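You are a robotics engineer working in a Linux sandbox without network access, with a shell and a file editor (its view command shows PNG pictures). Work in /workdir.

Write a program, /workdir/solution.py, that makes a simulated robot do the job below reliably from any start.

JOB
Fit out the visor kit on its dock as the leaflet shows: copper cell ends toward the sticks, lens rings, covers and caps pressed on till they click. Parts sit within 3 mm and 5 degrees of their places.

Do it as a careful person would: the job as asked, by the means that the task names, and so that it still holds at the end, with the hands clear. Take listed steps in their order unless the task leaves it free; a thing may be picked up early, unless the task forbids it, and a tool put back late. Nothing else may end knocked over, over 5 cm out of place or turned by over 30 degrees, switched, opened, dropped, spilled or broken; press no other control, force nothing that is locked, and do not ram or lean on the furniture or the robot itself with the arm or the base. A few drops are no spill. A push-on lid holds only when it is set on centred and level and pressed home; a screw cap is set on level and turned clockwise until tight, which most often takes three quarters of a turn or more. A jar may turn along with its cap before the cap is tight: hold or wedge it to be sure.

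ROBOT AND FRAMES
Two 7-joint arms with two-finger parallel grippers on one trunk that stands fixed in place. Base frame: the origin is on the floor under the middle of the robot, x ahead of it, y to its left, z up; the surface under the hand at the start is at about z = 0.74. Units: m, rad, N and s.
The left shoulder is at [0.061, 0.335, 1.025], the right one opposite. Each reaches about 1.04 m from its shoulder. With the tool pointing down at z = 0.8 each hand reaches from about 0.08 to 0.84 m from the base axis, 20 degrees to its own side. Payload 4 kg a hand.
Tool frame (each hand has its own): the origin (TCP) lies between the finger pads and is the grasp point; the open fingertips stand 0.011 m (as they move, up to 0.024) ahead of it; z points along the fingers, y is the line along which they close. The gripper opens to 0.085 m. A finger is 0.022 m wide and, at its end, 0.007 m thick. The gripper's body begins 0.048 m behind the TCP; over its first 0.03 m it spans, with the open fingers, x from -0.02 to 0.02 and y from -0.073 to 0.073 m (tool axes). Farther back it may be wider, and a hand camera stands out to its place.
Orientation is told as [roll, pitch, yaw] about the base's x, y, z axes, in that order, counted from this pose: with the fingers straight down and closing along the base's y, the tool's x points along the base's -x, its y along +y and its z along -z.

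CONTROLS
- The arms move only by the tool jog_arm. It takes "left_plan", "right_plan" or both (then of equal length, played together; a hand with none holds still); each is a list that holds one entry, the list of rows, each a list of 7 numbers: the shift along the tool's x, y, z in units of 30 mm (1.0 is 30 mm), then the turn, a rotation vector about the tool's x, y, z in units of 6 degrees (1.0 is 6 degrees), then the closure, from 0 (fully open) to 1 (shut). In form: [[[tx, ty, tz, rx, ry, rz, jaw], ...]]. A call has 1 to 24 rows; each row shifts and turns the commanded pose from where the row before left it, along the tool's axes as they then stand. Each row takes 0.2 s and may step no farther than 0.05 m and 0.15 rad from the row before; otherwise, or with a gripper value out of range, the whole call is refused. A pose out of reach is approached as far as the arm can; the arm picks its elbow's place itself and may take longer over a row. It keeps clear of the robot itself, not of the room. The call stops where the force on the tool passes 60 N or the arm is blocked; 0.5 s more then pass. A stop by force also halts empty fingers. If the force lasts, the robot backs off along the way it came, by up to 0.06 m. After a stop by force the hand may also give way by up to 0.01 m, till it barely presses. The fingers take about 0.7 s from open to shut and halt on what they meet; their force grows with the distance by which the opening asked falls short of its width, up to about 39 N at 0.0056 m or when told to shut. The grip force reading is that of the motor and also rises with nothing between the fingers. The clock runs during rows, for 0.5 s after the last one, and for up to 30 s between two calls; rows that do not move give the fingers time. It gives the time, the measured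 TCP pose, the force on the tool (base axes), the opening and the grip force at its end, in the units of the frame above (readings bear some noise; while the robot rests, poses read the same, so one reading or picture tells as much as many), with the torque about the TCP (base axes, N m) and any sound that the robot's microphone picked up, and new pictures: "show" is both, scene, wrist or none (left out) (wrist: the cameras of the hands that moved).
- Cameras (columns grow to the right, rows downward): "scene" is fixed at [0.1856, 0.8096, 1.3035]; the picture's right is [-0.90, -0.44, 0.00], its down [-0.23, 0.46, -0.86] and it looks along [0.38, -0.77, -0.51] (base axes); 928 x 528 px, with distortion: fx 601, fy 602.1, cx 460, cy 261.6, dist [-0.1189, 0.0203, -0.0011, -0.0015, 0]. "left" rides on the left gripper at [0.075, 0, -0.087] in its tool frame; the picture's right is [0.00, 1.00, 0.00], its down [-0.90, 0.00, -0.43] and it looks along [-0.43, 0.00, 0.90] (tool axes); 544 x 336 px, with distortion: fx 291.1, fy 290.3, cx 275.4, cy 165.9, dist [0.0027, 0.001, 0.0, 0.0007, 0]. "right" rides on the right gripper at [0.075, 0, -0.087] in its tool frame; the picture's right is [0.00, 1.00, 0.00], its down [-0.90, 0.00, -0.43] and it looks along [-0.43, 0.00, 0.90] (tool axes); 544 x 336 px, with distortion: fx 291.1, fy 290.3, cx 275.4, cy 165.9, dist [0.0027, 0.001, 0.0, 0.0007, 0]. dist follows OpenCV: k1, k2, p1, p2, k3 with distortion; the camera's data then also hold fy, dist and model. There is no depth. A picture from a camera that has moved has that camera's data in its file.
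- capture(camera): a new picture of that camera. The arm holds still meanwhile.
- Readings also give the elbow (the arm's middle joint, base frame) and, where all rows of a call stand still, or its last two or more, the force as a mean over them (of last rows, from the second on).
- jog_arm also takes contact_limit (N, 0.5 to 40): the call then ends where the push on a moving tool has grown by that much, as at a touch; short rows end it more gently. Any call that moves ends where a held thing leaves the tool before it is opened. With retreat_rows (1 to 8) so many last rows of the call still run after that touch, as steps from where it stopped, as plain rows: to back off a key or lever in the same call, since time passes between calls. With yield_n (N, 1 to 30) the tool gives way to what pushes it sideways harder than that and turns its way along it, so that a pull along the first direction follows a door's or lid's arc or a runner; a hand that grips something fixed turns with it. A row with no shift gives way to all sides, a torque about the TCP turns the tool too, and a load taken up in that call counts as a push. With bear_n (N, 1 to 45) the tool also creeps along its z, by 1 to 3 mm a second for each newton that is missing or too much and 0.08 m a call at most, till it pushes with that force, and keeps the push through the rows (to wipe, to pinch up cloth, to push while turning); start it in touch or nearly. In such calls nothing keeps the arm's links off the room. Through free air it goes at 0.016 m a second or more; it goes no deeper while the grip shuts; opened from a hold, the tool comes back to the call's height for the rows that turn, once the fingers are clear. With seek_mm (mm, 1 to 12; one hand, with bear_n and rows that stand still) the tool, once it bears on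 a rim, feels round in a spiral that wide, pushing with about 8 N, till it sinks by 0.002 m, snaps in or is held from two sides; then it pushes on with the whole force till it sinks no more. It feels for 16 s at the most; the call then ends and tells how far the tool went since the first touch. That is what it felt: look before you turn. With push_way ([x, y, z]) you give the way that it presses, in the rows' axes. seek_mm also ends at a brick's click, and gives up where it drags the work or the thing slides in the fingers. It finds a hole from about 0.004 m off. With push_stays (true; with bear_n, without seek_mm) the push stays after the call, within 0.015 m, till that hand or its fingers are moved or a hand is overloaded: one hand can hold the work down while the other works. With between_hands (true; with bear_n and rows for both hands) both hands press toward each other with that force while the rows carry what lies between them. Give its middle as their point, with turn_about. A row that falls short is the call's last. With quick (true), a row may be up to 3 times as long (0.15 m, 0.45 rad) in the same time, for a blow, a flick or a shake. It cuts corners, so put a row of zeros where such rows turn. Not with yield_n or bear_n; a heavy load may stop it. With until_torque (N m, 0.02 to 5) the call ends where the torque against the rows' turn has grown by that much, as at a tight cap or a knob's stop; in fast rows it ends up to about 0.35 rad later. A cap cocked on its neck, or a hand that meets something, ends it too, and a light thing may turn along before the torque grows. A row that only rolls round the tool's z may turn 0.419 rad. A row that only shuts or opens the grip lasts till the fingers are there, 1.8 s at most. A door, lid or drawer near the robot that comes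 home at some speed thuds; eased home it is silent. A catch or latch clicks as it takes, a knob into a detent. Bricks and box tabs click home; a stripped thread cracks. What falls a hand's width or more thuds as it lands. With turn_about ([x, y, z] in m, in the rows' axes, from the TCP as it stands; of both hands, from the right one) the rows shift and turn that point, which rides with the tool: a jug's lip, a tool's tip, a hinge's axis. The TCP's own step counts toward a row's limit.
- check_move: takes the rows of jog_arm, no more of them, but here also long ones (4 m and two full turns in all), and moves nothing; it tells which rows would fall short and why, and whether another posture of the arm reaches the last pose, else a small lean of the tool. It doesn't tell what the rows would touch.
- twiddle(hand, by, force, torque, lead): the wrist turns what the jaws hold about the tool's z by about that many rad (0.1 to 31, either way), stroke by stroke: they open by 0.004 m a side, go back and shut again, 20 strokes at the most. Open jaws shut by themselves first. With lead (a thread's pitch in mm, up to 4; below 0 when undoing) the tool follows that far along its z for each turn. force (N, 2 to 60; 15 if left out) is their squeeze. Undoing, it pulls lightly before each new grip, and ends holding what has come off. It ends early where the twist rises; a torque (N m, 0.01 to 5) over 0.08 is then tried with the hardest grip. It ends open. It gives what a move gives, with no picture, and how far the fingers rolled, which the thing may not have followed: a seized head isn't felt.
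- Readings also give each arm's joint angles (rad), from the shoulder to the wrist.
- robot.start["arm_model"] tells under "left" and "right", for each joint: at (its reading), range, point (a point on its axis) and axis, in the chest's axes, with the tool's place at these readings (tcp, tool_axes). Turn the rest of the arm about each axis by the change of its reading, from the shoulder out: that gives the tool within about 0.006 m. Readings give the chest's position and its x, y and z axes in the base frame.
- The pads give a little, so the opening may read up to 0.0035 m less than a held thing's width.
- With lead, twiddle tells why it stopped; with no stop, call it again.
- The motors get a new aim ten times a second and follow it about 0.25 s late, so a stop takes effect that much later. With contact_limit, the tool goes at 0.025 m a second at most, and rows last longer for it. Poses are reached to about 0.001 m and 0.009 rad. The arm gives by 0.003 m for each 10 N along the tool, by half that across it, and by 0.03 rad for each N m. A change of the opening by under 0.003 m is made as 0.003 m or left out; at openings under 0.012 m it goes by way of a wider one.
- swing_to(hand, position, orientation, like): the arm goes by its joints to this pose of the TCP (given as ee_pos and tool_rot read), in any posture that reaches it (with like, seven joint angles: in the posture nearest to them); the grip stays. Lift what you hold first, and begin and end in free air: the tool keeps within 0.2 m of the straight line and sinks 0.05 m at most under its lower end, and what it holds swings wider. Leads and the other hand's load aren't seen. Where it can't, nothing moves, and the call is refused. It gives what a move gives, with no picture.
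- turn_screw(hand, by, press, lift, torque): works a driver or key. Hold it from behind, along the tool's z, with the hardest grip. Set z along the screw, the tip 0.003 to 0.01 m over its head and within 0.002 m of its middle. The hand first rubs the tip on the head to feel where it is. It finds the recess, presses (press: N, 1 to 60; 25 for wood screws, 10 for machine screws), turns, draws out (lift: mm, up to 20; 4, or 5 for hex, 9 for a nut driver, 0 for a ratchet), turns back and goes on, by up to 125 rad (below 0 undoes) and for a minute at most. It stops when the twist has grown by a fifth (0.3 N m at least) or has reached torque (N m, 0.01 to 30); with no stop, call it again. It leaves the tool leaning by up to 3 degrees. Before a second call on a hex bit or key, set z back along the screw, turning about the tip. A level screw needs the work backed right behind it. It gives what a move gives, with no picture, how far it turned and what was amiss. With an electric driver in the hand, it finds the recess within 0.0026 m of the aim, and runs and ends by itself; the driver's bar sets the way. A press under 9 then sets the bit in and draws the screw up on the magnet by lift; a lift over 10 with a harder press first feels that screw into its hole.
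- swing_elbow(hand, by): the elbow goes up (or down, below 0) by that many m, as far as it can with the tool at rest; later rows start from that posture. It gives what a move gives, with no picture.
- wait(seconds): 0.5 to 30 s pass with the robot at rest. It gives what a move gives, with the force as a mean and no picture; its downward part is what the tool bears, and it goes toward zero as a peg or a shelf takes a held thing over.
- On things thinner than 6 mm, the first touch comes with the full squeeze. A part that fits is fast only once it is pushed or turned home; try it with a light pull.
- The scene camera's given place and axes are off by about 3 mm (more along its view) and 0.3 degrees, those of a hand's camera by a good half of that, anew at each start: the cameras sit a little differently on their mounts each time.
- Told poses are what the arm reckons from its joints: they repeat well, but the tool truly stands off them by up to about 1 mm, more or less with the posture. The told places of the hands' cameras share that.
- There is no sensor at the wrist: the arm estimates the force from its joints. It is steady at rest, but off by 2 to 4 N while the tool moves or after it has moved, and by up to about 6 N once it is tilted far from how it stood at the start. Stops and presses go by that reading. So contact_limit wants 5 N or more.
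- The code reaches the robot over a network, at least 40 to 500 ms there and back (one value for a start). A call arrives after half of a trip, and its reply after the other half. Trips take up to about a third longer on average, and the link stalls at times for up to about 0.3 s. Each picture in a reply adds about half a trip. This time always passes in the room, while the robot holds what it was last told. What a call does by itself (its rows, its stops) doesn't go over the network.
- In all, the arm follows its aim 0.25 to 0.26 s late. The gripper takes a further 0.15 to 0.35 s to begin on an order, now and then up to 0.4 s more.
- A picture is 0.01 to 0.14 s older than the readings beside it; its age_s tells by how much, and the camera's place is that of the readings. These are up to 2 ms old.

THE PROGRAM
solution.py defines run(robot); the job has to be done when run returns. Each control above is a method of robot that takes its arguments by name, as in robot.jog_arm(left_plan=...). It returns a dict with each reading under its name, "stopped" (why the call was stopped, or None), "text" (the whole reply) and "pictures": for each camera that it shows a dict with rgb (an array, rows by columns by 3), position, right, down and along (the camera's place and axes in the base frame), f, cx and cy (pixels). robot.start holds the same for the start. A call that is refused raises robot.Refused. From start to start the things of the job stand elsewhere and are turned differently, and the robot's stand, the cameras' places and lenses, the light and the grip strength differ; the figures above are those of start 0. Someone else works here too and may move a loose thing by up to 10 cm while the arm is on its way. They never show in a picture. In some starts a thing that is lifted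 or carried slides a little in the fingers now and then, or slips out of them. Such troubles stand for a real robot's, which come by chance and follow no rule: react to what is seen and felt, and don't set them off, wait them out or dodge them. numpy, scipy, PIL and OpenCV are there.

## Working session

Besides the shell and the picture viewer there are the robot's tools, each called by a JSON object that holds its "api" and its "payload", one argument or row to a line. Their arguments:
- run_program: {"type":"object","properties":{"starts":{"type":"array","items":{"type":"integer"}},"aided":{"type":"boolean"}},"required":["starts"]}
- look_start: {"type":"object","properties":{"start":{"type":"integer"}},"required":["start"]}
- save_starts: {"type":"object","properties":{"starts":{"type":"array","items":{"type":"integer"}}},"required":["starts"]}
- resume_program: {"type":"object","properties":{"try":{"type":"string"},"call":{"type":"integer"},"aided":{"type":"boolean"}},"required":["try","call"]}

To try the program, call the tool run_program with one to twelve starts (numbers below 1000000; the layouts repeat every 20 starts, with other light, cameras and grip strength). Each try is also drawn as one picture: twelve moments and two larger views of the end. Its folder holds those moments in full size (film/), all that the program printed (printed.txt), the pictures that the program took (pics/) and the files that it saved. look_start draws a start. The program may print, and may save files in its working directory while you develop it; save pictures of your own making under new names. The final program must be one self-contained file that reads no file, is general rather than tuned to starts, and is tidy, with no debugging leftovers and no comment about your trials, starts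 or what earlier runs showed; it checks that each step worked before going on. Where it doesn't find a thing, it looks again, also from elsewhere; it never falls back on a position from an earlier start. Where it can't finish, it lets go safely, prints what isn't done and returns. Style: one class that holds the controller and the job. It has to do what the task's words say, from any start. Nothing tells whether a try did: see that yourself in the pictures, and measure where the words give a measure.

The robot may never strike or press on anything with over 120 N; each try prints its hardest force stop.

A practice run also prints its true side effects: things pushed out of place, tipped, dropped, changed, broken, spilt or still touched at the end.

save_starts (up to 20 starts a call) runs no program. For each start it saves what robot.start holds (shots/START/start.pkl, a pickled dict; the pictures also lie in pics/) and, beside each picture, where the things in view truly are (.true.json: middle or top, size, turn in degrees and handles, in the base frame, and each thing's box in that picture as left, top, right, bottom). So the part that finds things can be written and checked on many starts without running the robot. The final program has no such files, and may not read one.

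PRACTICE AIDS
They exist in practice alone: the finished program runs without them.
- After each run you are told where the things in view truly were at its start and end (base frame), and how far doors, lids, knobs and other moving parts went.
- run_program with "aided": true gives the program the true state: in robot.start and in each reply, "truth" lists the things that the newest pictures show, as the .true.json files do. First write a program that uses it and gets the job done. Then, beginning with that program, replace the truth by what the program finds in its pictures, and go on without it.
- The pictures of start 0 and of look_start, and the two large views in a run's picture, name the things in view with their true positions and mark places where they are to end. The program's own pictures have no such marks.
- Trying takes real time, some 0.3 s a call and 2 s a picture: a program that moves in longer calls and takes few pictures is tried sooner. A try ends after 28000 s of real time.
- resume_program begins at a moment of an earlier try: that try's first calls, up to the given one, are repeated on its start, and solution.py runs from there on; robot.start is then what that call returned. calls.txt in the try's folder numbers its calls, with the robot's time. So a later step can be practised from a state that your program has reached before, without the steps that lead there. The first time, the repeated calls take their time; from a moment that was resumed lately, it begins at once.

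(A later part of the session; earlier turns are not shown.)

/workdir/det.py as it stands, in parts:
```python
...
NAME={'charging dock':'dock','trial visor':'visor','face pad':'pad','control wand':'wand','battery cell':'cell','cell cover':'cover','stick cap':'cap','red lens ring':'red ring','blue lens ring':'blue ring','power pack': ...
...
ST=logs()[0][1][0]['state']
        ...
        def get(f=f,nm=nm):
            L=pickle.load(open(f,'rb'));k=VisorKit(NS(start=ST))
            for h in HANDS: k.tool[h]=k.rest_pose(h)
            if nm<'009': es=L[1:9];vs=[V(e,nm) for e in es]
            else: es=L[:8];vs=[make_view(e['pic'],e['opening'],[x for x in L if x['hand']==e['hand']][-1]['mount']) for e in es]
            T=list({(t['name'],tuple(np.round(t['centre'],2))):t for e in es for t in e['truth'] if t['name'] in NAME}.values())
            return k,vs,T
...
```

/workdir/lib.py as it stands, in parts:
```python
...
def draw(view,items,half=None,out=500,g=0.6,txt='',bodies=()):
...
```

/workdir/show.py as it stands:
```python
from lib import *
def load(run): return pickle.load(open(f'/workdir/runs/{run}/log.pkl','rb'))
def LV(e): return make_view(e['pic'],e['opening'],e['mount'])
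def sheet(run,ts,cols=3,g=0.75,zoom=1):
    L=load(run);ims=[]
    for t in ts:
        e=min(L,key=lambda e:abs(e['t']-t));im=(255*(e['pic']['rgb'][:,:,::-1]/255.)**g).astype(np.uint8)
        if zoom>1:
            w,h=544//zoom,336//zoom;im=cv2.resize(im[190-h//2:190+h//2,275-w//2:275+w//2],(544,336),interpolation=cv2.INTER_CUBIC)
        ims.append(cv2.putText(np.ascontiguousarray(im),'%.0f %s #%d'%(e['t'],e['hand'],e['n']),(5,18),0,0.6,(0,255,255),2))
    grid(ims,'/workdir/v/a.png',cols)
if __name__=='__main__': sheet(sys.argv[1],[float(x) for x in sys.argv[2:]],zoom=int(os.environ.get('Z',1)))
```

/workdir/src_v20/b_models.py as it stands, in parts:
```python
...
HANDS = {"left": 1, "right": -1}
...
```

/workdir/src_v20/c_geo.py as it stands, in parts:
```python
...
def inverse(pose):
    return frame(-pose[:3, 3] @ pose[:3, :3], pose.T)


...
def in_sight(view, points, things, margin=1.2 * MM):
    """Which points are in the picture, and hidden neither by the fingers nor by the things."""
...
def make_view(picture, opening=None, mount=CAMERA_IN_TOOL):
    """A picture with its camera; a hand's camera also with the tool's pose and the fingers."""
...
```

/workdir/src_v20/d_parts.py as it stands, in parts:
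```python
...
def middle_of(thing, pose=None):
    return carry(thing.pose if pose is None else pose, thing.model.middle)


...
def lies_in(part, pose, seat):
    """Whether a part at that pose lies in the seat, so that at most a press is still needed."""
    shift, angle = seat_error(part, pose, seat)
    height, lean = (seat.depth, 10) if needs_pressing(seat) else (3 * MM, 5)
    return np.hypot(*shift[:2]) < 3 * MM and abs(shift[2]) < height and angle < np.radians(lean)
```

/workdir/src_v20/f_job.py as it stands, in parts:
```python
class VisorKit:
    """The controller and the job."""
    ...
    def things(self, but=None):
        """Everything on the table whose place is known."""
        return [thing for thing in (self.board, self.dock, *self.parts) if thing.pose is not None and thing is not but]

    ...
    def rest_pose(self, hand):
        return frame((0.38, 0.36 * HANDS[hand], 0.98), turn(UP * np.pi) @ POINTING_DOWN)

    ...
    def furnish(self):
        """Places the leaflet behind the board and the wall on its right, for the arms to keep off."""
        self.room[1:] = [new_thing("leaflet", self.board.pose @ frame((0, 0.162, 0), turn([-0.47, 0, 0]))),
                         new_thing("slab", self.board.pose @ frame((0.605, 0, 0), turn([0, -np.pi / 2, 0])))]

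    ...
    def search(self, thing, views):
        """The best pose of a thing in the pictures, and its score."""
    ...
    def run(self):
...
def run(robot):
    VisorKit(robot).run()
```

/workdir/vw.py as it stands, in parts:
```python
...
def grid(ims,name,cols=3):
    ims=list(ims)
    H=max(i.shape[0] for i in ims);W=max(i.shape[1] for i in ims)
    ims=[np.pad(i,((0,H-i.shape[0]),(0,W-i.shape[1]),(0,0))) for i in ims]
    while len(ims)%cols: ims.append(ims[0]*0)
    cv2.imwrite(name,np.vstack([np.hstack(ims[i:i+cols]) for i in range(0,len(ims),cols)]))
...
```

```bash
cd /workdir; grep -c leant runs/020*/texts.txt; for s in 48 57 43; do echo "== $s"; grep -v -E "refine|cand|peak|FOUND" runs/020_start$s/notes.txt | awk '/plan wand/&&!f{f=1} f' | sed 's/  */ /g' | cut -c1-150 | head -$([ $s = 43 ] && echo 75 || echo 42); done
```

```text
runs/020_start43/texts.txt:0
runs/020_start47/texts.txt:0
runs/020_start48/texts.txt:0
runs/020_start50/texts.txt:0
runs/020_start52/texts.txt:0
runs/020_start54/texts.txt:0
runs/020_start57/texts.txt:0
runs/020_start58/texts.txt:0
== 48
247 plan wand left 0.66 0.014 True 0.0286 0.13
257 relocated wand 0.66 [-0.08 0.19 0.19] [-0. 0. 1.]
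260 hover wand 0.71
264 gripped 0.0399 38.8 [-0.1, 0.2, 0.6] [-0.08 -0.22 0.93]
273 hold [0.39 0.21 1.01] [0.04 0.66 0.35] 0.71 or 0 0 0.73
273 host dock [0.07 0.26 0.49] [ 0.04 -0.49 0.04] 0.74
275 hold [-0.04 0.04 0.16] [-0.03 -0.1 -0.07] 0.71 or 0 0 0.73
275 host dock [0.1 0.07 0.33] [ 0.12 -0.09 -0.05] 0.74
278 touch(stop0) [ 1.06 -0.35 -0.22] [0.0, 1.7, -0.9] 0.0399 {}
280 press1 [ 1.06 -0.55 -0.32] [-0.8, 1.5, 6.6] 0.0399 {}
283 eased [ 0.96 0.05 -0.32] [0.3, 0.7, 1.6] 0.0399 {}
290 host dock [ 0.39 -0.01 -0.22] [-0.27 0.25 0.04] 0.85
290 seated wand [-0.31 0.47 -0.76] 1.53 0.83 False
290 plan wand right 0.8 0.014 True 0.0423 0.43
299 relocated wand 0.59 [-0.09 0.08 -0.2 ] [0. 0. 1.]
304 hover wand 0.56
307 gripped 0.0399 40.1 [1.4, -0.1, 2.7] [-0.4 -0.16 0.1 ]
315 hold [ 0.18 -0.16 0.17] [-0.02 0.13 -0.6 ] 0.64 or 0 0 0.68
315 host dock [1.67 0.03 0.31] [-0.19 0.07 0.15] 0.77
318 hold [-0. -0.02 0.03] [ 0.13 -0.03 0. ] 0.64 or 0 0 0.67
318 host dock [ 0.08 -0.01 0.12] [-0.02 -0.02 0.01] 0.77
322 touch(stop0) [ 0.22 0.22 -0.1 ] [-0.6, 0.0, 4.6] 0.0399 {}
325 press1 [ 0.32 0.72 -0.2 ] [-0.3, -0.6, 7.2] 0.0399 {}
328 eased [-0.68 0.22 0.1 ] [1.1, 1.0, 0.4] 0.0399 {}
334 host dock [-0.32 0. -0.32] [-0.06 0.07 -0.05] 0.83
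334 seated wand [ 0.05 -0.74 0.16] 0.94 0.75 False
334 plan cell left 0.33 0.014 True 0.18 0.44
342 relocated cell 0.75 [0.52 0.25 0.2 ] [ 0. -1. 0.]
345 hover cell 0.77
348 gripped 0.0141 40.0 [-1.5, 0.7, 1.6] [ 0.83 -0.55 0.68]
357 hold [-0.4 -0.06 0.17] [-0. 0.84 -0.06] 0.92 or 0 0 0.92
357 host wand [-1.21 0.18 -1.36] [0.43 0.06 0.12] 0.74
358 hold [ 0.02 0.01 -0.03] [-0. 0.13 0.03] 0.91 or 0 0 0.9
358 host wand [0.07 0.06 0.01] [ 0.35 0.1 -0.02] 0.78
363 touch(stop4) [ 0.34 -0.73 7.49] [-0.1, 0.1, 0.4] 0.0141 stopped in row 9 (left hand): the force on the tool changed {'stopped in row 9 (left hand)
365 press1 [ 0.44 -1.03 7.39] [-1.6, 0.7, 7.6] 0.0141 {}
368 eased [ 0.34 -0.73 7.39] [0.1, -1.3, 2.1] 0.0141 {}
372 hold [-0. 0.04 -0.02] [0. 0.03 0.11] 0.93 or 0 0 0.93
372 host wand [ 6.03 -0.27 -0.85] [ 0.06 -0.17 -0.3 ] 0.21
372 TROUBLE the wand is not where it was
382 down [ 0.27 -1.27 0.76] [0.4, 0.4, 2.6] 0.0141 stopped in row 8 (left hand): the force on the tool changed {'stopped in row 8 (left hand)': "the f
410 plan cell left 0.35 0.014 True 0.19 0.81
== 57
266 plan wand left 0.71 0.014 True 0.0303 0.0517
269 relocated wand 0.63 [ 0.19 -0.76 0.04] [0. 0. 1.]
272 hover wand 0.66
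275 gripped 0.04 40.7 [-1.0, 0.5, 2.5] [-0.16 -0.29 -0.36]
279 hold [ 0.21 0.03 -0.31] [0.1 0.05 0.02] 0.75 or 0 0 0.75
279 host dock [-0.32 -0.94 0.72] [ 0.07 -0.19 -0.32] 0.79
281 hold [ 0.01 -0.01 -0.05] [0.05 0.03 0.01] 0.74 or 0 0 0.73
281 host dock [-0.06 -0.08 0.13] [ 0.05 -0.23 -0.05] 0.78
284 touch(stop0) [ 1.05 -0.33 0.04] [-1.3, -0.2, 4.1] 0.04 {}
286 press1 [ 1.25 -0.43 -0.06] [-2.3, 0.0, 7.9] 0.04 {}
289 eased [ 0.95 -0.23 0.54] [-0.3, -0.2, 0.6] 0.04 {}
295 host dock [-0.05 0.07 -0.34] [ 0.22 -0.16 -0.06] 0.85
295 seated wand [-0.02 -0.02 -1.43] 0.98 0.84 False
295 plan wand right 1.1 0.014 True 0.0453 0.66
302 relocated wand 0.66 [ 0.39 -0.5 0.19] [0. 0. 1.]
305 hover wand 0.74
309 gripped 0.04 41.2 [2.5, 2.0, -0.8] [0.12 0.21 0.45]
314 hold [0.73 0.31 0.15] [0.22 0.57 0.46] 0.76 or 0 0 0.8
314 host dock [ 2.53 -0.98 1.25] [-0.2 0.36 0.18] 0.89
316 hold [-0.01 0.02 0.01] [ 0.29 0. -0.03] 0.78 or 0 0 0.79
316 host dock [ 0.05 -0.06 0.14] [ 0.05 -0.09 -0.03] 0.88
319 touch(stop0) [ 0.37 0.29 -0.35] [1.2, -2.3, 4.4] 0.04 {}
321 press1 [ 0.77 0.29 -0.35] [0.8, -2.3, 6.3] 0.04 {}
324 eased [ 0.07 -0.01 1.25] [0.9, -1.1, 0.7] 0.04 {}
330 host dock [ 0.15 -0.14 0.08] [ 0.03 -0.25 -0.13] 0.89
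330 seated wand [ 0.04 0.25 -0.34] 0.91 0.88 False
330 plan cell left 2.46 0.014 False 24.28 40.0
339 relocated cell 0.68 [-0.15 -0.83 0.05] [-0. -0.96 0.27]
343 hover cell 0.77
346 gripped 0.014 42.0 [0.8, 0.7, 1.6] [-0.18 0.07 0.06]
358 down [ 0.97 0.14 -0.56] [-1.5, 1.6, 6.5] 0.014 {}
361 plan cell left 0.48 0.014 True 0.18 0.59
367 relocated cell 0.75 [0.3 0.1 0.1] [ 0. -1. 0.]
371 hover cell 0.82
375 gripped 0.014 41.7 [-1.6, 1.2, 2.8] [ 1.06 0.55 -0.25]
380 hold [ 0.61 -0. -0.26] [ 0. 0.37 -0.06] 0.91 or 0 0 0.88
380 host wand [-0.67 0.8 -0.78] [-0.31 0.25 -0.01] 0.75
382 hold [ 0.22 -0.03 -0.35] [0.01 0.62 0.04] 0.85 or 0 0 0.82
382 host wand [-0.22 0.01 -0.02] [-0.23 0.28 -0.01] 0.75
385 touch(stop5) [ 0.58 -0.53 8.45] [-1.0, 1.0, 2.5] 0.014 stopped in row 9 (left hand): the force on the tool changed {'stopped in row 9 (left hand)'
387 press1 [ 0.58 -0.53 8.45] [-2.6, 1.9, 7.9] 0.014 {}
391 eased [0.18 0.17 9.55] [-0.8, 1.0, 0.7] 0.014 {}
== 43
267 plan wand right 1.15 0.014 True 0.0335 0.0623
272 relocated wand 0.61 [ 0.1 0.21 -0.17] [ 0. -0. 1.]
275 hover wand 0.62
279 gripped 0.04 50.9 [-1.5, 0.3, 1.8] [-0.53 -0.22 0.09]
290 hold [0.05 0.36 0.52] [ 0.06 -0.08 -0.13] 0.58 or 0 0 0.66
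290 host dock [-0.18 -2.26 -0.1 ] [-0.12 0.66 -0.27] 0.75
293 hold [-0.09 0.02 0.14] [ 0.01 -0.06 0.02] 0.62 or 0 0 0.67
293 host dock [ 0.14 -0.04 -0.21] [0.03 0.07 0.02] 0.75
297 touch(stop0) [ 0.31 0.8 -0.65] [0.3, 0.5, 2.5] 0.04 {}
300 press1 [ 0.51 1.1 -0.65] [0.0, 0.7, 7.8] 0.04 {}
303 eased [ 0.51 0.9 -0.65] [0.0, 1.5, 2.1] 0.04 {}
309 host dock [-0.12 -0.17 0.09] [-0.11 -0.11 -0.02] 0.75
309 seated wand [-0.81 0.13 -0.11] 1.2 0.75 False
309 plan wand left 0.85 0.014 True 0.0461 0.62
322 relocated wand 0.64 [0.43 0.33 0.23] [-0. 0. 1.]
326 hover wand 0.66
329 gripped 0.04 50.0 [-0.8, 1.1, 0.9] [0.26 0.27 0.61]
338 hold [0.03 0.15 0.05] [ 0.35 0.58 -0.05] 0.71 or 0 0 0.69
338 host dock [ 2.8 1.15 -0.48] [ 0.32 -0.32 0.14] 0.73
340 hold [ 0. 0.01 -0.03] [ 0.25 0.04 -0. ] 0.7 or 0 0 0.69
340 host dock [-0.02 0.05 0.17] [ 0.04 -0.15 0. ] 0.73
344 touch(stop0) [ 0.28 -0.04 0.95] [-0.8, 1.5, 3.2] 0.04 {}
346 press1 [ 0.28 -0.04 0.65] [-0.7, 1.4, 6.1] 0.04 {}
349 eased [0.08 0.26 0.55] [0.2, 0.6, 0.2] 0.04 {}
355 host dock [0.42 0.03 0.4 ] [ 0.04 0.14 -0.07] 0.85
355 seated wand [-0.2 -0.65 -0.04] 0.86 0.78 False
355 plan cell right 0.58 0.014 True 0.0057 0.29
364 relocated cell 0.69 [-0.19 0.64 -0.09] [ 0. -1. -0.]
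367 hover cell 0.76
371 gripped 0.014 51.1 [-1.4, 1.6, 0.8] [ 0.31 -0.26 -1.05]
379 hold [-0.68 -0.02 -0.7 ] [-0. 0.63 0.35] 0.86 or 0 0 0.85
379 host wand [-3.38 -0.31 -0.14] [ 0.2 0.36 -0.08] 0.67
381 hold [ 0.49 0.03 -0.64] [-0. 0.53 0.12] 0.85 or 0 0 0.82
381 host wand [ 0.07 -0.01 -0.02] [0.04 0.1 0.03] 0.67
384 touch(stop5) [0.85 0.13 8.44] [0.9, -0.2, 1.3] 0.014 stopped in row 10 (right hand): the force on the tool change {'stopped in row 10 (right hand)
387 press1 [0.95 0.33 8.34] [0.6, -1.2, 7.1] 0.014 {}
390 eased [0.95 0.33 8.44] [0.8, -0.5, 2.8] 0.014 {}
394 hold [ 0.04 -0.02 -0.08] [0. 0.12 0.04] 0.96 or 0 0 0.95
394 host wand [-1.12 -1.03 -0.38] [-0.04 0.03 0.03] 0.66
395 hold [ 0.21 -0. -0.25] [ 0. 0.11 -0.12] 0.85 or 0 0 0.78
395 host wand [-0.1 0.2 0.41] [-0.1 0.12 -0.01] 0.68
398 touch(stop6) [0.43 0.55 8.54] [-0.3, 0.9, 3.4] 0.014 stopped in row 8 (right hand): the force on the tool changed {'stopped in row 8 (right hand)'
401 press1 [0.13 0.55 8.54] [-0.8, 0.0, 7.7] 0.014 {}
405 eased [-0.07 0.45 11.44] [0.6, 1.5, 1.1] 0.014 {}
405 TROUBLE the cell does not go into its place
415 down [-0.12 -0.09 0.46] [0.2, 1.2, 2.2] 0.014 stopped in row 8 (right hand): the force on the tool changed {'stopped in row 8 (right hand)': "the 
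446 plan cell right 0.75 0.014 True 0.0193 0.57
482 relocated cell 0.8 [-1.11 -0.77 -0.19] [ 0. -1. 0.]
487 hover cell 0.82
491 gripped 0.014 50.5 [-0.9, 0.6, 3.2] [-0.23 -0.13 -0.77]
499 hold [-0.97 -0. -0.13] [-0. 0.83 0.28] 0.92 or 0 0 0.92
499 host wand [-1.09 -0.95 -0.09] [-0.03 -0.29 0.23] 0.84
501 hold [ 0.25 0.02 -0.35] [-0. 0.36 0.06] 0.86 or 0 0 0.86
501 host wand [0.06 0.12 0.26] [ 0. -0.18 0.05] 0.84
505 touch(stop4) [-0.23 0.81 7.98] [-1.5, 1.6, 2.0] 0.014 stopped in row 9 (right hand): the force on the tool changed {'stopped in row 9 (right hand)
507 press1 [0.07 0.91 7.78] [-2.5, 1.7, 8.2] 0.014 {}
510 eased [-0.33 0.31 7.88] [-0.7, 3.8, 2.9] 0.014 {}
514 hold [ 0.05 0.01 -0.03] [-0.01 -0.06 -0.14] 0.92 or 0 0 0.92
514 host wand [-0.23 -0.01 -0.53] [0.08 0.09 0.13] 0.87
516 hold [ 0.05 0.01 -0.1 ] [-0. 0.15 0.01] 0.87 or 0 0 0.88
516 host wand [-0.02 0.08 0.22] [ 0.08 -0.19 0.07] 0.85
520 touch(stop5) [-0.14 0.4 8.39] [0.1, 0.9, 1.9] 0.014 stopped in row 9 (right hand): the force on the tool changed {'stopped in row 9 (right hand)':
522 press1 [-0.04 0.6 8.39] [0.4, 0.1, 6.9] 0.014 {}
525 eased [-0.24 0.5 8.49] [1.8, 1.5, 3.6] 0.014 {}
533 ftouch [1.27 0.36 4.53] [-0.1, -0.5, 2.3] 0.0 stopped in row 8 (right hand): the force on the tool changed {'stopped in row 8 (right hand)': "the 
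536 fpress15 [ 1.27 1.46 -0.47] [-1.7, -2.3, 14.9] 0.0 {}
538 fpress25 [ 1.97 1.96 -0.77] [-5.2, -5.8, 25.9] 0.0 {}
540 fpress35 [ 2.87 2.46 -0.77] [-6.5, -6.6, 34.7] 0.0 {}
543 fpress45 [ 2.97 2.66 -0.77] [-7.3, -7.4, 39.9] 0.0 {}
546 feased [ 1.07 0.56 -0.17] [0.5, -1.3, 4.2] 0.0 {}
552 host wand [0.84 0.54 0.31] [-0.19 0. 0.01] 0.75
552 seated cell [ 0.38 -0.24 2.57] 10.24 0.63 False
552 TROUBLE the cell does not sit right
580 TROUBLE no grip on the cell
638 plan cell left 0.91 0.014 True 0.17 0.14
```

```bash
cd /workdir && cat st.py; python3 st.py 017 2>&1 | head -30;  python3 st.py 020 2>&1 | head -30
```

```text
import sys,glob,re,collections
D=collections.defaultdict(list)
for f in sorted(g for p in sys.argv[1:] for g in glob.glob(f'runs/{p}*/notes.txt')):
    cur=None
    for l in open(f):
        w=l.split()
        if len(w)>2 and w[1]=='plan': cur=w[3] if w[3]=='ring' else w[2]
        m=re.match(r'\d+\s+(touch|ftouch|eased|feased|press8|fpress40|seek) \[\s*(\S+)\s+(\S+)\s+(\S+?)\s*\]',l)
        if m: D[cur,m[1]].append(round(float(m[4])))
        m=re.match(r'\d+ gripped (\S+)',l)
        if m: D[cur,'grip'].append(round(float(m[1])*1000))
for k in sorted(D): print(*k,' '.join(f'{v}x{n}' for v,n in sorted(collections.Counter(D[k]).items())))
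cap eased -4x2 -3x2 -2x3 -1x3 0x2 1x1 4x1 5x1
cap feased 0x1
cap ftouch 1x1
cap grip 12x1 16x18 17x6 22x1
cap seek -3x1 -2x2 0x1 5x2
cap touch -1x1 0x1 3x1 4x1 5x2 6x2 7x4 8x2 9x1
cell eased 7x3 8x5 9x4 10x2 11x2 13x2
cell feased -4x1 -1x6 0x8 1x1
cell ftouch 1x3 2x1 3x3 4x2 5x1 6x4 7x1 8x1
cell grip 14x18 20x1 22x2 50x1
cell seek 11x1 12x1
cell touch 7x1 8x6 9x5 10x4 15x2
cover eased -3x1 -1x2 0x7 1x5 2x1 6x1
cover feased -1x1 1x1
cover ftouch 0x1 2x1
cover grip 0x1 28x17 64x3
cover seek 3x1 5x1
cover touch -2x1 0x2 1x6 2x5 4x1 5x1 6x1
pack eased 0x6 1x1
pack grip 70x16
pack touch 0x6 1x1
pad eased 0x3 1x5
pad grip 15x9
pad touch 0x4 1x4
ring eased -6x1 -5x2 -4x2 -3x2 -2x1 -1x1 0x4 1x2 2x1
ring feased -1x1 0x3 1x1
ring ftouch 1x5
ring grip 0x1 47x1 48x10 49x6
ring seek 0x1
ring touch 1x4 2x10 7x1 8x1
cap eased -4x2 -3x1 -2x1 -1x2 0x2 1x2
cap grip 16x10 17x5
cell eased 4x1 7x4 8x10 9x6 10x6 11x2 12x1 13x3 14x8 15x3
cell feased -4x2 -2x1 -1x2 0x5 1x1
cell ftouch 0x2 2x2 4x2 5x1 6x3 8x1
cell grip 14x45 50x1
cover eased -4x1 -3x1 -2x1 -1x3 0x4
cover grip 28x9 64x4
pack eased 0x1 1x3 2x1
pack grip 70x6
pad eased -1x1 0x3 1x3 2x2
pad grip 13x1 15x8
ring eased -7x2 -6x2 -4x1 -2x2 -1x2 0x6 2x1
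ring feased 0x1 3x1
ring ftouch 1x2
ring grip 47x1 48x6 49x9
visor eased -1x1 0x4 1x1 3x2
visor grip 40x8
wand eased -3x2 -2x1 -1x1 0x11 1x7
wand grip 40x22
```

```bash
cd /workdir && grep -v -E "refine|cand|peak" runs/020_start48/notes.txt | awk '$1>=372 && $1<640' | grep -v -E "FOUND (board|dock|cap|cover|pack|cell)" | sed 's/  */ /g' | cut -c1-110 | head -60
```

```text
372 hold [-0. 0.04 -0.02] [0. 0.03 0.11] 0.93 or 0 0 0.93
372 host wand [ 6.03 -0.27 -0.85] [ 0.06 -0.17 -0.3 ] 0.21
372 TROUBLE the wand is not where it was
382 down [ 0.27 -1.27 0.76] [0.4, 0.4, 2.6] 0.0141 stopped in row 8 (left hand): the force on the tool changed
410 FOUND in seat visor 0.22 0.0916
410 FOUND in seat pad 0.55 0
410 FOUND in seat wand 0.14 0.13
410 FOUND in seat wand 0.58 0
410 plan cell left 0.35 0.014 True 0.19 0.81
440 relocated cell 0.78 [0.32 0.18 0. ] [ 0. -1. 0.]
444 hover cell 0.79
448 gripped 0.0141 40.2 [-3.4, 1.0, 1.1] [ 0.15 -0.69 0.69]
455 hold [-0.4 -0. 0.07] [-0. 0.57 0.19] 0.9 or 0 0 0.9
455 host wand [6.26 0.11 0.02] [ 0.05 -0.21 -0.09] 0.21
455 TROUBLE the wand is not where it was
465 down [ 0.02 -0.39 0.67] [0.0, 1.9, 1.2] 0.0141 stopped in row 8 (left hand): the force on the tool changed
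492 FOUND in seat visor 0.23 0.0963
492 FOUND in seat pad 0.55 0
492 FOUND in seat wand 0.14 0.29
492 FOUND in seat wand 0.6 0
492 plan cell left 0.87 0.014 True 0.18 0.8
527 relocated cell 0.79 [ 0.34 0.33 -0.06] [ 0. -1. 0.]
531 hover cell 0.85
535 gripped 0.0141 40.1 [-1.3, 2.1, 1.0] [-0.07 0.07 0.03]
542 hold [ 0.31 -0.02 -0.14] [-0. 1. 0.05] 0.91 or 0 0 0.91
542 host wand [ 6.47 0.22 -0.39] [-0. -0.19 -0.36] 0.21
542 TROUBLE the wand is not where it was
552 down [-0.63 0.17 0.49] [-1.0, 1.2, 0.7] 0.0141 stopped in row 8 (left hand): the force on the tool changed
582 FOUND in seat visor 0.21 0.0907
582 FOUND in seat pad 0.53 0
582 FOUND in seat wand 0.14 0.13
582 FOUND in seat wand 0.59 0
582 plan cell right 0.35 0.014 True 0.17 0.77
611 relocated cell 0.74 [-0.36 -0.07 -0.08] [ 0. -1. 0.]
614 hover cell 0.81
618 gripped 0.0141 39.7 [0.2, -1.0, 2.6] [-0.17 -0.43 0.46]
622 hold [ 0.6 -0.03 0.39] [-0. 1.01 0.23] 0.94 or 0 0 0.94
622 host wand [ 4.16 -0.64 -0.8 ] [-0.13 -0.29 -0. ] 0.22
622 TROUBLE the wand is not where it was
630 down [-0.35 0.2 0.59] [1.3, -0.2, 2.5] 0.0141 stopped in row 8 (right hand): the force on the tool changed
```

```bash
cd /workdir && cat ms.py; python3 - <<'E'
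import pickle,numpy as np
L=pickle.load(open('runs/020_start48/log.pkl','rb'))
for e in L:
    if 330<e['t']<412:
        print(round(e['t']),e['hand'][0],[(u['name'][8:12],u['centre'],u['yaw'],u['tilt']) for u in e['truth'] if u['name'] in('control wand','battery cell')])
E
python3 ms.py 020_48:358 020_48:372 020_48:390 020_48:404 020_48:407 020_48:455
```

```text
"""ms.py RUN:t RUN:t ... [Z env] -> v/a.png ; O=1 overlays the things as known"""
from show import *
ims=[];zoom=float(os.environ.get('Z',1));C={}
for a in sys.argv[1:]:
    run,t=a.split(':');run=glob.glob(f'/workdir/runs/{run.split("_")[0]}_start{run.split("_")[1]}')[0].split('/')[-1]
    L=C.setdefault(run,None) or load(run);C[run]=L
    if t.startswith('#'): e=min(L,key=lambda e:abs(e['n']-int(t[1:])))
    else: e=min(L,key=lambda e:abs(e['t']-float(t)))
    im=np.ascontiguousarray((255*(e['pic']['rgb'][:,:,::-1]/255.)**0.75).astype(np.uint8))
    w,h=int(544/zoom),int(336/zoom);x0=max(275-w//2,0);y0=min(max(190-h//2,0),336-h)
    im=np.ascontiguousarray(cv2.resize(im[y0:y0+h,x0:x0+w],(544,336),interpolation=cv2.INTER_CUBIC))
    if os.environ.get('O'):
        v=LV(e);T=[new_thing(n,p) for n,p in e['things']]
        if e['hold']: T.append(new_thing(e['hold'][0],v.tool@e['hold'][1]))
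        for th in T:
            E=visible_edges(v,th.model,th.pose,[u for u in T if u is not th])
            for p in (project(v,carry(th.pose,E[:,:3]))-(x0,y0)+.5)*zoom-.5: cv2.circle(im,tuple(np.rint(p).astype(int)),0,(0,0,255),1)
    ims.append(cv2.putText(im,'%s %.0f %s #%d'%(run[9:],e['t'],e['hand'],e['n']),(5,18),0,0.6,(0,255,255),2))
grid(ims,'/workdir/v/a.png',3 if len(ims)>4 else 2)
333 r [('wand', [0.563, -0.147, 0.778], -89.0, 0), ('cell', [0.514, 0.336, 0.756], -116.0, 0), ('wand', [0.559, 0.113, 0.778], -90.0, 0), ('cell', [0.636, -0.296, 0.756], -82.0, 0)]
334 r [('wand', [0.563, -0.147, 0.778], -89.0, 0), ('cell', [0.514, 0.336, 0.756], -116.0, 0), ('wand', [0.559, 0.113, 0.778], -90.0, 0), ('cell', [0.636, -0.296, 0.756], -82.0, 0)]
340 l [('wand', [0.563, -0.147, 0.778], -89.0, 0), ('cell', [0.514, 0.336, 0.756], -116.0, 0), ('wand', [0.559, 0.113, 0.778], -90.0, 0), ('cell', [0.636, -0.296, 0.756], -82.0, 0)]
342 l [('wand', [0.563, -0.147, 0.778], -89.0, 0), ('cell', [0.514, 0.336, 0.756], -116.0, 0), ('wand', [0.559, 0.113, 0.778], -90.0, 0), ('cell', [0.636, -0.296, 0.756], -82.0, 0)]
345 l [('wand', [0.563, -0.147, 0.778], -89.0, 0), ('cell', [0.514, 0.336, 0.756], -116.0, 0), ('wand', [0.559, 0.113, 0.778], -90.0, 0), ('cell', [0.636, -0.296, 0.756], -82.0, 0)]
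355 l [('wand', [0.563, -0.147, 0.778], -89.0, 0), ('cell', [0.497, -0.107, 0.854], -89.0, 0), ('wand', [0.559, 0.113, 0.778], -90.0, 0), ('cell', [0.636, -0.296, 0.756], -82.0, 0)]
357 l [('wand', [0.563, -0.147, 0.778], -89.0, 0), ('cell', [0.537, -0.146, 0.826], -89.0, 0), ('wand', [0.559, 0.113, 0.778], -90.0, 0), ('cell', [0.636, -0.296, 0.756], -82.0, 0)]
358 l [('wand', [0.563, -0.147, 0.778], -89.0, 0), ('cell', [0.536, -0.148, 0.802], -89.0, 1), ('wand', [0.559, 0.113, 0.778], -90.0, 0), ('cell', [0.636, -0.296, 0.756], -82.0, 0)]
371 l [('wand', [0.52, -0.119, 0.788], -103.0, 0), ('cell', [0.496, -0.107, 0.853], -89.0, 1), ('wand', [0.559, 0.113, 0.778], -89.0, 0), ('cell', [0.636, -0.296, 0.756], -82.0, 0)]
372 l [('wand', [0.52, -0.119, 0.788], -103.0, 0), ('cell', [0.536, -0.147, 0.823], -89.0, 1), ('wand', [0.559, 0.113, 0.778], -89.0, 0), ('cell', [0.636, -0.296, 0.756], -82.0, 0)]
390 l [('wand', [0.52, -0.119, 0.788], -103.0, 0), ('cell', [0.514, 0.336, 0.756], -116.0, 0), ('wand', [0.559, 0.113, 0.778], -89.0, 0), ('cell', [0.636, -0.296, 0.756], -82.0, 0)]
393 l [('wand', [0.52, -0.119, 0.788], -103.0, 0), ('cell', [0.514, 0.336, 0.756], -116.0, 0), ('wand', [0.559, 0.113, 0.778], -89.0, 0), ('cell', [0.636, -0.296, 0.756], -82.0, 0)]
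395 l [('wand', [0.52, -0.119, 0.788], -103.0, 0), ('cell', [0.514, 0.336, 0.756], -116.0, 0), ('wand', [0.559, 0.113, 0.778], -89.0, 0), ('cell', [0.636, -0.296, 0.756], -82.0, 0)]
398 l [('wand', [0.52, -0.119, 0.788], -103.0, 0), ('cell', [0.514, 0.336, 0.756], -116.0, 0), ('wand', [0.559, 0.113, 0.778], -89.0, 0), ('cell', [0.636, -0.296, 0.756], -82.0, 0)]
402 r [('wand', [0.52, -0.119, 0.788], -103.0, 0), ('cell', [0.514, 0.336, 0.756], -116.0, 0), ('wand', [0.559, 0.113, 0.778], -89.0, 0), ('cell', [0.636, -0.296, 0.756], -82.0, 0)]
405 r [('wand', [0.52, -0.119, 0.788], -103.0, 0), ('cell', [0.514, 0.336, 0.756], -116.0, 0), ('wand', [0.559, 0.113, 0.778], -89.0, 0), ('cell', [0.636, -0.296, 0.756], -82.0, 0)]
408 r [('wand', [0.52, -0.119, 0.788], -103.0, 0), ('cell', [0.514, 0.336, 0.756], -116.0, 0), ('wand', [0.559, 0.113, 0.778], -89.0, 0), ('cell', [0.636, -0.296, 0.756], -82.0, 0)]
410 r [('wand', [0.52, -0.119, 0.788], -103.0, 0), ('cell', [0.514, 0.336, 0.756], -116.0, 0), ('wand', [0.559, 0.113, 0.778], -89.0, 0), ('cell', [0.636, -0.296, 0.756], -82.0, 0)]
```

View /workdir/v/a.png

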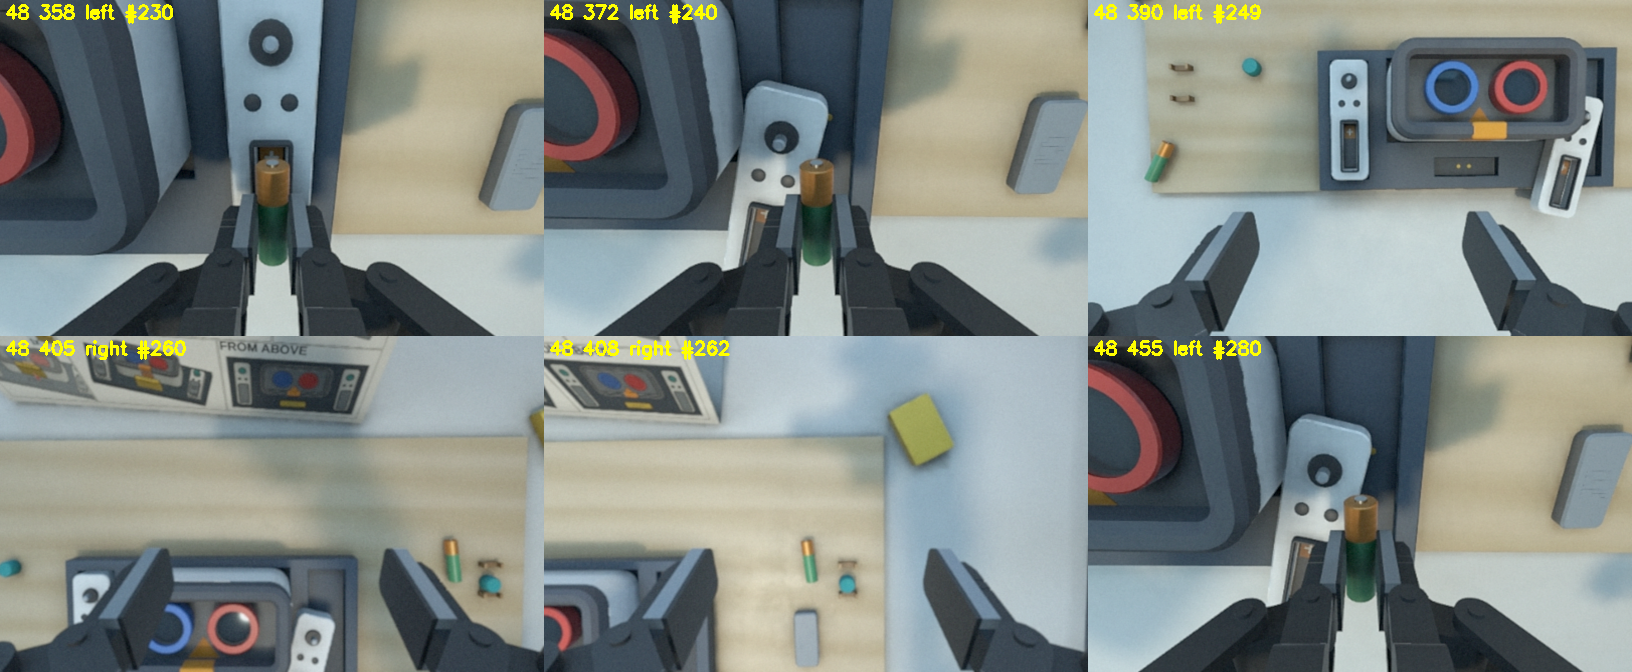

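```bash
cd /workdir && python3 tr.py 020_start50,020_start47,020_start58 4 | cut -c1-170; python3 tr.py 020_start57 3 | head -12 | cut -c1-170
```

```text
-- 020_start47 502 TROUBLE the cover slipped out of the fingers
     483 plan cover left 0.84 0.014 True 0.0531 0.61
     490 relocated cover 0.71 [-0.16 0.5 0.58] [-0. 0. 1.]
     493 hover cover 0.73
     496 gripped 0.0276 41.4 [-0.1, 0.8, 1.3] [0.07 0.37 0.83]
     truth ([0.531, 0.36, 0.755], -92.0, 0) ([0.42, 0.131, 0.746], -152.0, 0)
-- 020_start50 260 TROUBLE the pad does not sit right
     250 press1 [ 0.19 0.19 -0.22] [-0.4, -1.5, 7.8] 0.0148 {}
     253 eased [-0.61 -0.11 0.38] [0.5, 2.1, 1.2] 0.0148 {}
     260 host visor [ 3.43 3.06 -0.08] [ 0.11 0.02 -0.63] 0.73
     260 seated pad [-0.21 -0.17 -4.34] 3.31 0.5 False
     truth ([0.594, 0.022, 0.822], -90.0, 0) ([0.594, 0.022, 0.822], -90.0, 0)
-- 020_start58 334 TROUBLE the wand is not where it was
     327 press1 [ 0.38 -1.33 8.65] [-0.9, -0.7, 7.3] 0.014 {}
     330 eased [-0.82 -0.83 8.75] [-0.2, -1.6, 1.7] 0.014 {}
     334 hold [ 0.05 -0.12 -0.13] [-0.01 0.45 -0.52] 0.77 or 0 0 0.81
     334 host wand [-11.92 -3.6 1.67] [0.1 0.22 0.28] 0.3
     truth ([0.572, -0.006, 0.812], -90.0, 2) ([0.573, 0.252, 0.778], -90.0, 0)
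-- 020_start58 492 TROUBLE the cell does not go into its place
     483 host wand [ 4.19 -0.32 0.79] [-0.08 -0.19 -0.19] 0.32
     487 touch(stop4) [ 0.68 0.56 14.23] [-0.2, 0.0, -0.7] 0.014 stopped in row 5 (left hand): the force on the tool changed {'sto
     489 press1 [-0.02 0.66 10.03] [-1.4, 2.4, 6.4] 0.014 {}
     492 eased [ 0.08 -0.34 11.53] [0.6, 0.3, 1.8] 0.014 {}
     truth ([0.557, -0.01, 0.801], -91.0, 2) ([0.682, -0.178, 0.756], 34.0, 0)
-- 020_start58 762 TROUBLE the wand is not where it was
     755 press1 [ 0.58 -0.4 7.62] [-2.1, -1.0, 9.2] 0.014 {}
     758 eased [ 0.58 -0.4 7.62] [0.1, -1.5, 1.6] 0.014 {}
     762 hold [ 0. -0.08 -0.04] [-0.02 0.22 -0.31] 0.7 or 0 0 0.78
     762 host wand [7.45 5.61 3.35] [-0.12 0.31 -0.58] 0.27
     truth ([0.573, 0.252, 0.812], -90.0, 0) ([0.534, 0.221, 0.788], -53.0, 0)
-- 020_start58 966 TROUBLE the cover slipped out of the fingers
     948 plan cover left 1.24 0.014 True 15.26 0.37
     954 relocated cover 0.57 [ 1.52 -0.09 0.25] [-0.23 -0.12 0.96]
     962 hover cover 0.75
     965 gripped 0.0277 41.8 [-1.2, -2.1, 1.1] [ 0.11 -0.54 0.45]
     truth ([0.552, 0.502, 0.752], -118.0, 16) ([0.552, 0.504, 0.752], -114.0, 15)
-- 020_start58 1134 TROUBLE the cap does not sit as it was gripped
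     1111 relocated cap 0.49 [0.13 1.76 0.07] [-0. -0. 1.]
     1119 hover cap 0.33
     1123 gripped 0.0164 43.6 [-0.1, -0.2, 0.6] [ 0.45 0.21 -0.69]
     1134 hold [1.47 0.01 0.04] [ 0.02 -0.15 0. ] 0.11 or 0 0 0.17
     truth ([0.615, -0.011, 0.878], 85.0, 25) ([0.747, -0.288, 0.749], 80.0, 90)
-- 020_start58 1336 TROUBLE the pack slipped out of the fingers
     1320 plan pack right 0.91 0.014 True 0.022 0.32
     1329 relocated pack 0.94 [-0.33 -0.51 0.71] [0. 0. 1.]
     1331 hover pack 0.92
     1335 gripped 0.0698 43.0 [-0.3, -0.2, 0.9] [-0.32 -0.23 -0.03]
     truth ([0.613, -0.247, 0.773], 21.0, 0) ([0.613, -0.247, 0.773], 21.0, 0)
-- 020_start57 194 TROUBLE the fingers met something at the pad
     189 relocated pad 0.69 [-0.92 0.24 -0.33] [-0. -0. 1.]
     192 hover pad 0.62
     194 met [ 0.48 -0.27 10.8 ] [-0.1, -1.0, 3.7] 0.0292 stopped in row 9 (left hand): the force on the tool changed {'stopped in
     truth ([0.728, -0.017, 0.762], -90.0, 0) ([0.701, 0.048, 0.762], -90.0, 0)
-- 020_start57 395 TROUBLE the wand is not where it was
     391 eased [0.18 0.17 9.55] [-0.8, 1.0, 0.7] 0.014 {}
     395 hold [ 0.07 -0.1 -0.1 ] [-0. 0.35 -0.67] 0.9 or 0 0 0.83
     395 host wand [-11.52 -5.99 -0.79] [-0.02 0.01 0.08] 0.25
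     truth ([0.568, -0.038, 0.812], -91.0, 1) ([0.454, -0.069, 0.755], -172.0, 0)
-- 020_start57 538 TROUBLE the wand is not where it was
     534 eased [-0.16 0.06 8.12] [-0.6, 0.0, -0.7] 0.014 {}
```

```bash
cd /workdir && cat > sq.py <<'E'
"""sq.py KIND RUNPREFIX..: height sequences of each insertion"""
import sys,glob,re
for f in sorted(g for p in sys.argv[2:] for g in glob.glob(f'runs/{p}*/notes.txt')):
    cur=None;out=[]
    for l in open(f):
        w=l.split()
        if len(w)>2 and w[1]=='plan': cur=w[3] if w[3]=='ring' else w[2]
        if cur!=sys.argv[1]: continue
        if len(w)>1 and w[1]=='gripped': out.append('|')
        if len(w)>1 and w[1]=='TROUBLE': out.append('!')
        m=re.match(r'\d+\s+(touch\S*|ftouch|f?press\d+|seek) \[\s*(\S+)\s+(\S+)\s+(\S+?)\s*\]',l)
        if m: out.append(m[1].replace('touch','t').replace('press','p').replace('(stop','s').replace(')','').replace('seek','S')+':%.0f'%float(m[4])+'*'*('snap' in l))
    print(f[6:8]+f[14:-10].replace('t','_'),' '.join(out)[:260])
E
python3 sq.py cap 017 020; python3 sq.py cover 020;python3 sq.py ring 020; grep -n "def push_in" -A28 src_v17/f_job.py | cut -c1-140 | grep -v DEV
```

```text
1723 | ! | t:6 p1:-0 p22:-1* | ! | t:8 p1:2 p22:0 p32:-2*
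1725 | t:7 p1:7 S:5 t:7 p1:7 S:5 ft:1 fp15:1 fp25:-1* | | | | t:8 p1:2 p22:0 p32:-2*
1728 | t:3 p1:2 p22:1 p32:-1* | ! | t:5 p1:5 S:-2 p22:-4*
1730 | t:4 p1:4 S:-3 p22:-4* | ! | | | t:-1 p1:-1 p22:-1 p32:-3*
1732 | t:7 p1:7 S:-0 p22:-2* | t:-0 p1:-1 p22:-3 p32:-4*
1734 
1736 | | | t:9 p1:3 p22:-0* | t:6 p1:1 p22:-0*
1738 | | t:7 p1:7 S:-2* | t:5 p1:3 p22:1*
2043 
2047 | ts0:2 p1:-4 p22:-5* | ts0:2 p1:1 p22:0*
2048 
2050 | ts0:1 p1:1 p22:0 p32:-1* | | | | ts0:0 p1:0 p22:-0 p32:-2*
2052 | ts0:6 p1:1 p22:0 p32:-0* | ts0:-2 p1:-3 p22:-3 p32:-4*
2054 | ts0:8 p1:2 p22:0* | ts0:-1 p1:-4 p22:-5*
2057 
2058 | ! | | ts0:6 p1:-2* | ts0:2 p1:2 p22:1*
2043 
2047 | ! | ts0:-2 p1:-3 p22:-5 p32:-6* | ts0:0 p1:-1 p22:-2 p32:-3*
2048 
2050 | ts1:1 p1:1 p22:-0* | ts0:1 p1:1 p22:1 p32:-1*
2052 | ts0:-2 p1:-3 p22:-4* | | ts0:0 p1:-0 p22:-1*
2054 | ts0:1 p1:-0* | ts0:3 p1:2 p22:-0 p32:-1*
2057 
2058 | ! | ts0:2 p1:2 p22:-1 p32:-2* | ts0:1 p1:1 p22:-0*
2043 | ts0:2 p1:2 p22:2 p32:1 ft:1 fp15:1 fp25:1 fp35:-0* | ts0:1 p1:1 p22:1 p32:-6*
2047 | ts0:2 p1:1 p22:0 p32:-7* | ts0:1 p1:1 p22:1 p32:-2*
2048 | ts0:1 p1:1 p22:1 p32:-7* | ts0:1 p1:1 p22:0*
2050 | ts0:2 p1:2 p22:2 p32:-4 ft:1 fp15:1 fp25:-0* | ts0:1 p1:1 p22:0*
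2052 | ts0:1 p1:1 p22:-2* | ts0:2 p1:1 p22:-1*
2054 | ts0:2 p1:1 p22:0 p32:-1* | ts0:2 p1:2 p22:1 p32:-6*
2057 | ts0:7 p1:0* | ts0:2 p1:2 p22:1 p32:-0*
2058 | ts0:7 p1:2 p22:1 p32:-0* | ts0:2 p1:2 p22:1 p32:0*
610:    def push_in(self, seat, tool):
611-        """Lowers the held part into its seat and pushes; returns whether it went in."""
612-        hand, up = self.hold.hand, seat.host.pose[:3, 2]
613-        self.line(hand, shifted(tool, -up * 0.002), stride=0.002, contact_limit=8)
615-        self.bear(hand, up, 12 if seat.clicks else 8)
617-        limit = 0.0105 if seat.name == "cell" else 0.0035
618-        if not self.clicked and self.height_over(hand, tool, up) > limit:
619-            self.bear(hand, up, 10, seek_mm=4)
621-        is_in = self.clicked or self.height_over(hand, tool, up) < limit
622-        for force in (22, 32) if seat.clicks and is_in else ():
623-            if not self.clicked:
624-                self.bear(hand, up, force)
626-        self.ease_off(hand, up)
628-        return is_in or self.clicked
629-
630-    def insert(self, plan):
631-        """Brings the held part into its seat, trying afresh if it catches, and lets go of it."""
632-        seat, part = plan.seat, self.hold.part
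633-        local = inverse(seat.host.pose) @ plan.goal
634-        if not self.push_in(seat, self.line_up(seat, local)):
635-            self.rise(plan.hand, seat.host.pose[:3, 2], 0.02)
636-            tool = self.line_up(seat, local)
637-            if not self.push_in(seat, tool) and self.height_over(plan.hand, tool, seat.host.pose[:3, 2]) > seat.depth - MM:
638-                raise RuntimeError(f"the {part.name} does not go into its place")
```

```bash
cd /workdir && cat > sv.py <<'E'
"""sv.py RUN_start t0 t1 name: verbose search of a thing on the views between t0 and t1, things as known at t1+"""
from det import *
import det
det.VERB=1
def state(run,t0,t1,tk=None):
    L=pickle.load(open(f'runs/{run.split("_")[0]}_start{run.split("_")[1]}/log.pkl','rb'));es=[e for e in L if t0<=e['t']<=t1]
    k=VisorKit(NS(start=ST));free=[k.board,k.dock,*k.parts]
    for h in HANDS: k.tool[h]=k.rest_pose(h)
    for n,p in ([e for e in L if e['t']>=tk][0] if tk else es[-1])['things']: [t for t in free if t.name==n and t.pose is None][0].pose=p
    k.furnish()
    for s in k.seats:
        for p in k.parts:
            if p.name==s.name and not p.seat and not s.done and p.pose is not None and s.host.pose is not None and lies_in(p,p.pose,s): p.seat=s;s.done=True;p.handled=True;p.local=inverse(s.host.pose)@p.pose
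    return k,[make_view(e['pic'],e['opening'],e['mount']) for e in es],es
if __name__=='__main__':
    k,vs,es=state(sys.argv[1],float(sys.argv[2]),float(sys.argv[3]));th=[p for p in k.parts if p.name==sys.argv[4]][int(sys.argv[5])]
    th.handled=bool(int(os.environ.get('H',1)));print(len(vs),middle_of(th),[(u['centre'],u['yaw'],u['tilt']) for u in es[-1]['truth'] if NAME.get(u['name'])==th.name])
    pose,sc=k.search(th,vs);print(sc,middle_of(th,pose))
    ims=[draw(v,[(th.model,pose)],out=400,bodies=k.things(th)) for v in vs if in_sight(v,middle_of(th,pose)[None],[]).all()];grid(ims[:4],'v/a.png',4)
E
python3 sv.py 020_48 389 411 wand 0 | grep -v refine | cut -c1-120;  python3 sv.py 020_48 389 411 wand 1 | grep -v refine | cut -c1-120
```

```text
8 [ 0.56 -0.15  0.78] [([0.52, -0.119, 0.788], -103.0, 0), ([0.559, 0.113, 0.778], -89.0, 0)]
 peak 0.59
  cand wand 0.1 0.09 [867.62 284.37 754.39] [ 0.52 -0.   -0.85]
 peak 0.59
  cand wand 0.0 0.0 [ 861.95 -525.68  754.39] [-0.52  0.   -0.85]
 peak 0.57
  cand wand 0.23 0.13 [771.22 548.99 759.85] [-1. -0. -0.]
 peak 0.57
  cand wand 0.16 0.1 [818.64 549.05 759.85] [-1. -0.  0.]
 peak 0.56
  cand wand 0.0 0.0 [ 861.89 -294.17  754.39] [-0.52  0.   -0.85]
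 peak 0.55
  cand wand 0.19 0.12 [621.02 549.07 759.85] [-1. -0.  0.]
 peak 0.53
  cand wand 0.0 0.0 [824.18 544.61 754.39] [-0.52  0.   -0.85]
 peak 0.53
  cand wand 0.0 0.0 [625.1  544.62 754.39] [-0.52  0.   -0.85]
0.13042390008274368 [0.77 0.55 0.76]
8 [0.56 0.11 0.78] [([0.52, -0.119, 0.788], -103.0, 0), ([0.559, 0.113, 0.778], -89.0, 0)]
 peak 0.67
  cand wand 0.58 0.45 [558.14 112.51 779.9 ] [ 0.01 -0.05  1.  ]
 peak 0.59
  cand wand 0.1 0.09 [867.62 284.37 754.39] [ 0.52 -0.   -0.85]
 peak 0.59
  cand wand 0.0 0.0 [ 861.95 -525.68  754.39] [-0.52  0.   -0.85]
 peak 0.57
  cand wand 0.23 0.13 [771.22 548.99 759.85] [-1. -0. -0.]
 peak 0.57
  cand wand 0.16 0.1 [818.64 549.05 759.85] [-1. -0.  0.]
 peak 0.56
  cand wand 0.0 0.0 [ 861.89 -294.17  754.39] [-0.52  0.   -0.85]
 peak 0.55
  cand wand 0.19 0.12 [621.02 549.07 759.85] [-1. -0.  0.]
 peak 0.53
  cand wand 0.0 0.0 [824.18 544.61 754.39] [-0.52  0.   -0.85]
  cand wand 0.59 0.46 [558.12 112.38 779.91] [ 0.01 -0.04  1.  ]
  cand wand 0.58 0.45 [558.13 112.51 779.9 ] [ 0.01 -0.05  1.  ]
  cand wand 0.48 0.37 [558.29 113.41 782.52] [-0.17 -0.04  0.98]
  cand wand 0.59 0.46 [558.11 112.52 779.94] [ 0.01 -0.05  1.  ]
0.45886702192341877 [0.56 0.11 0.78]
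```

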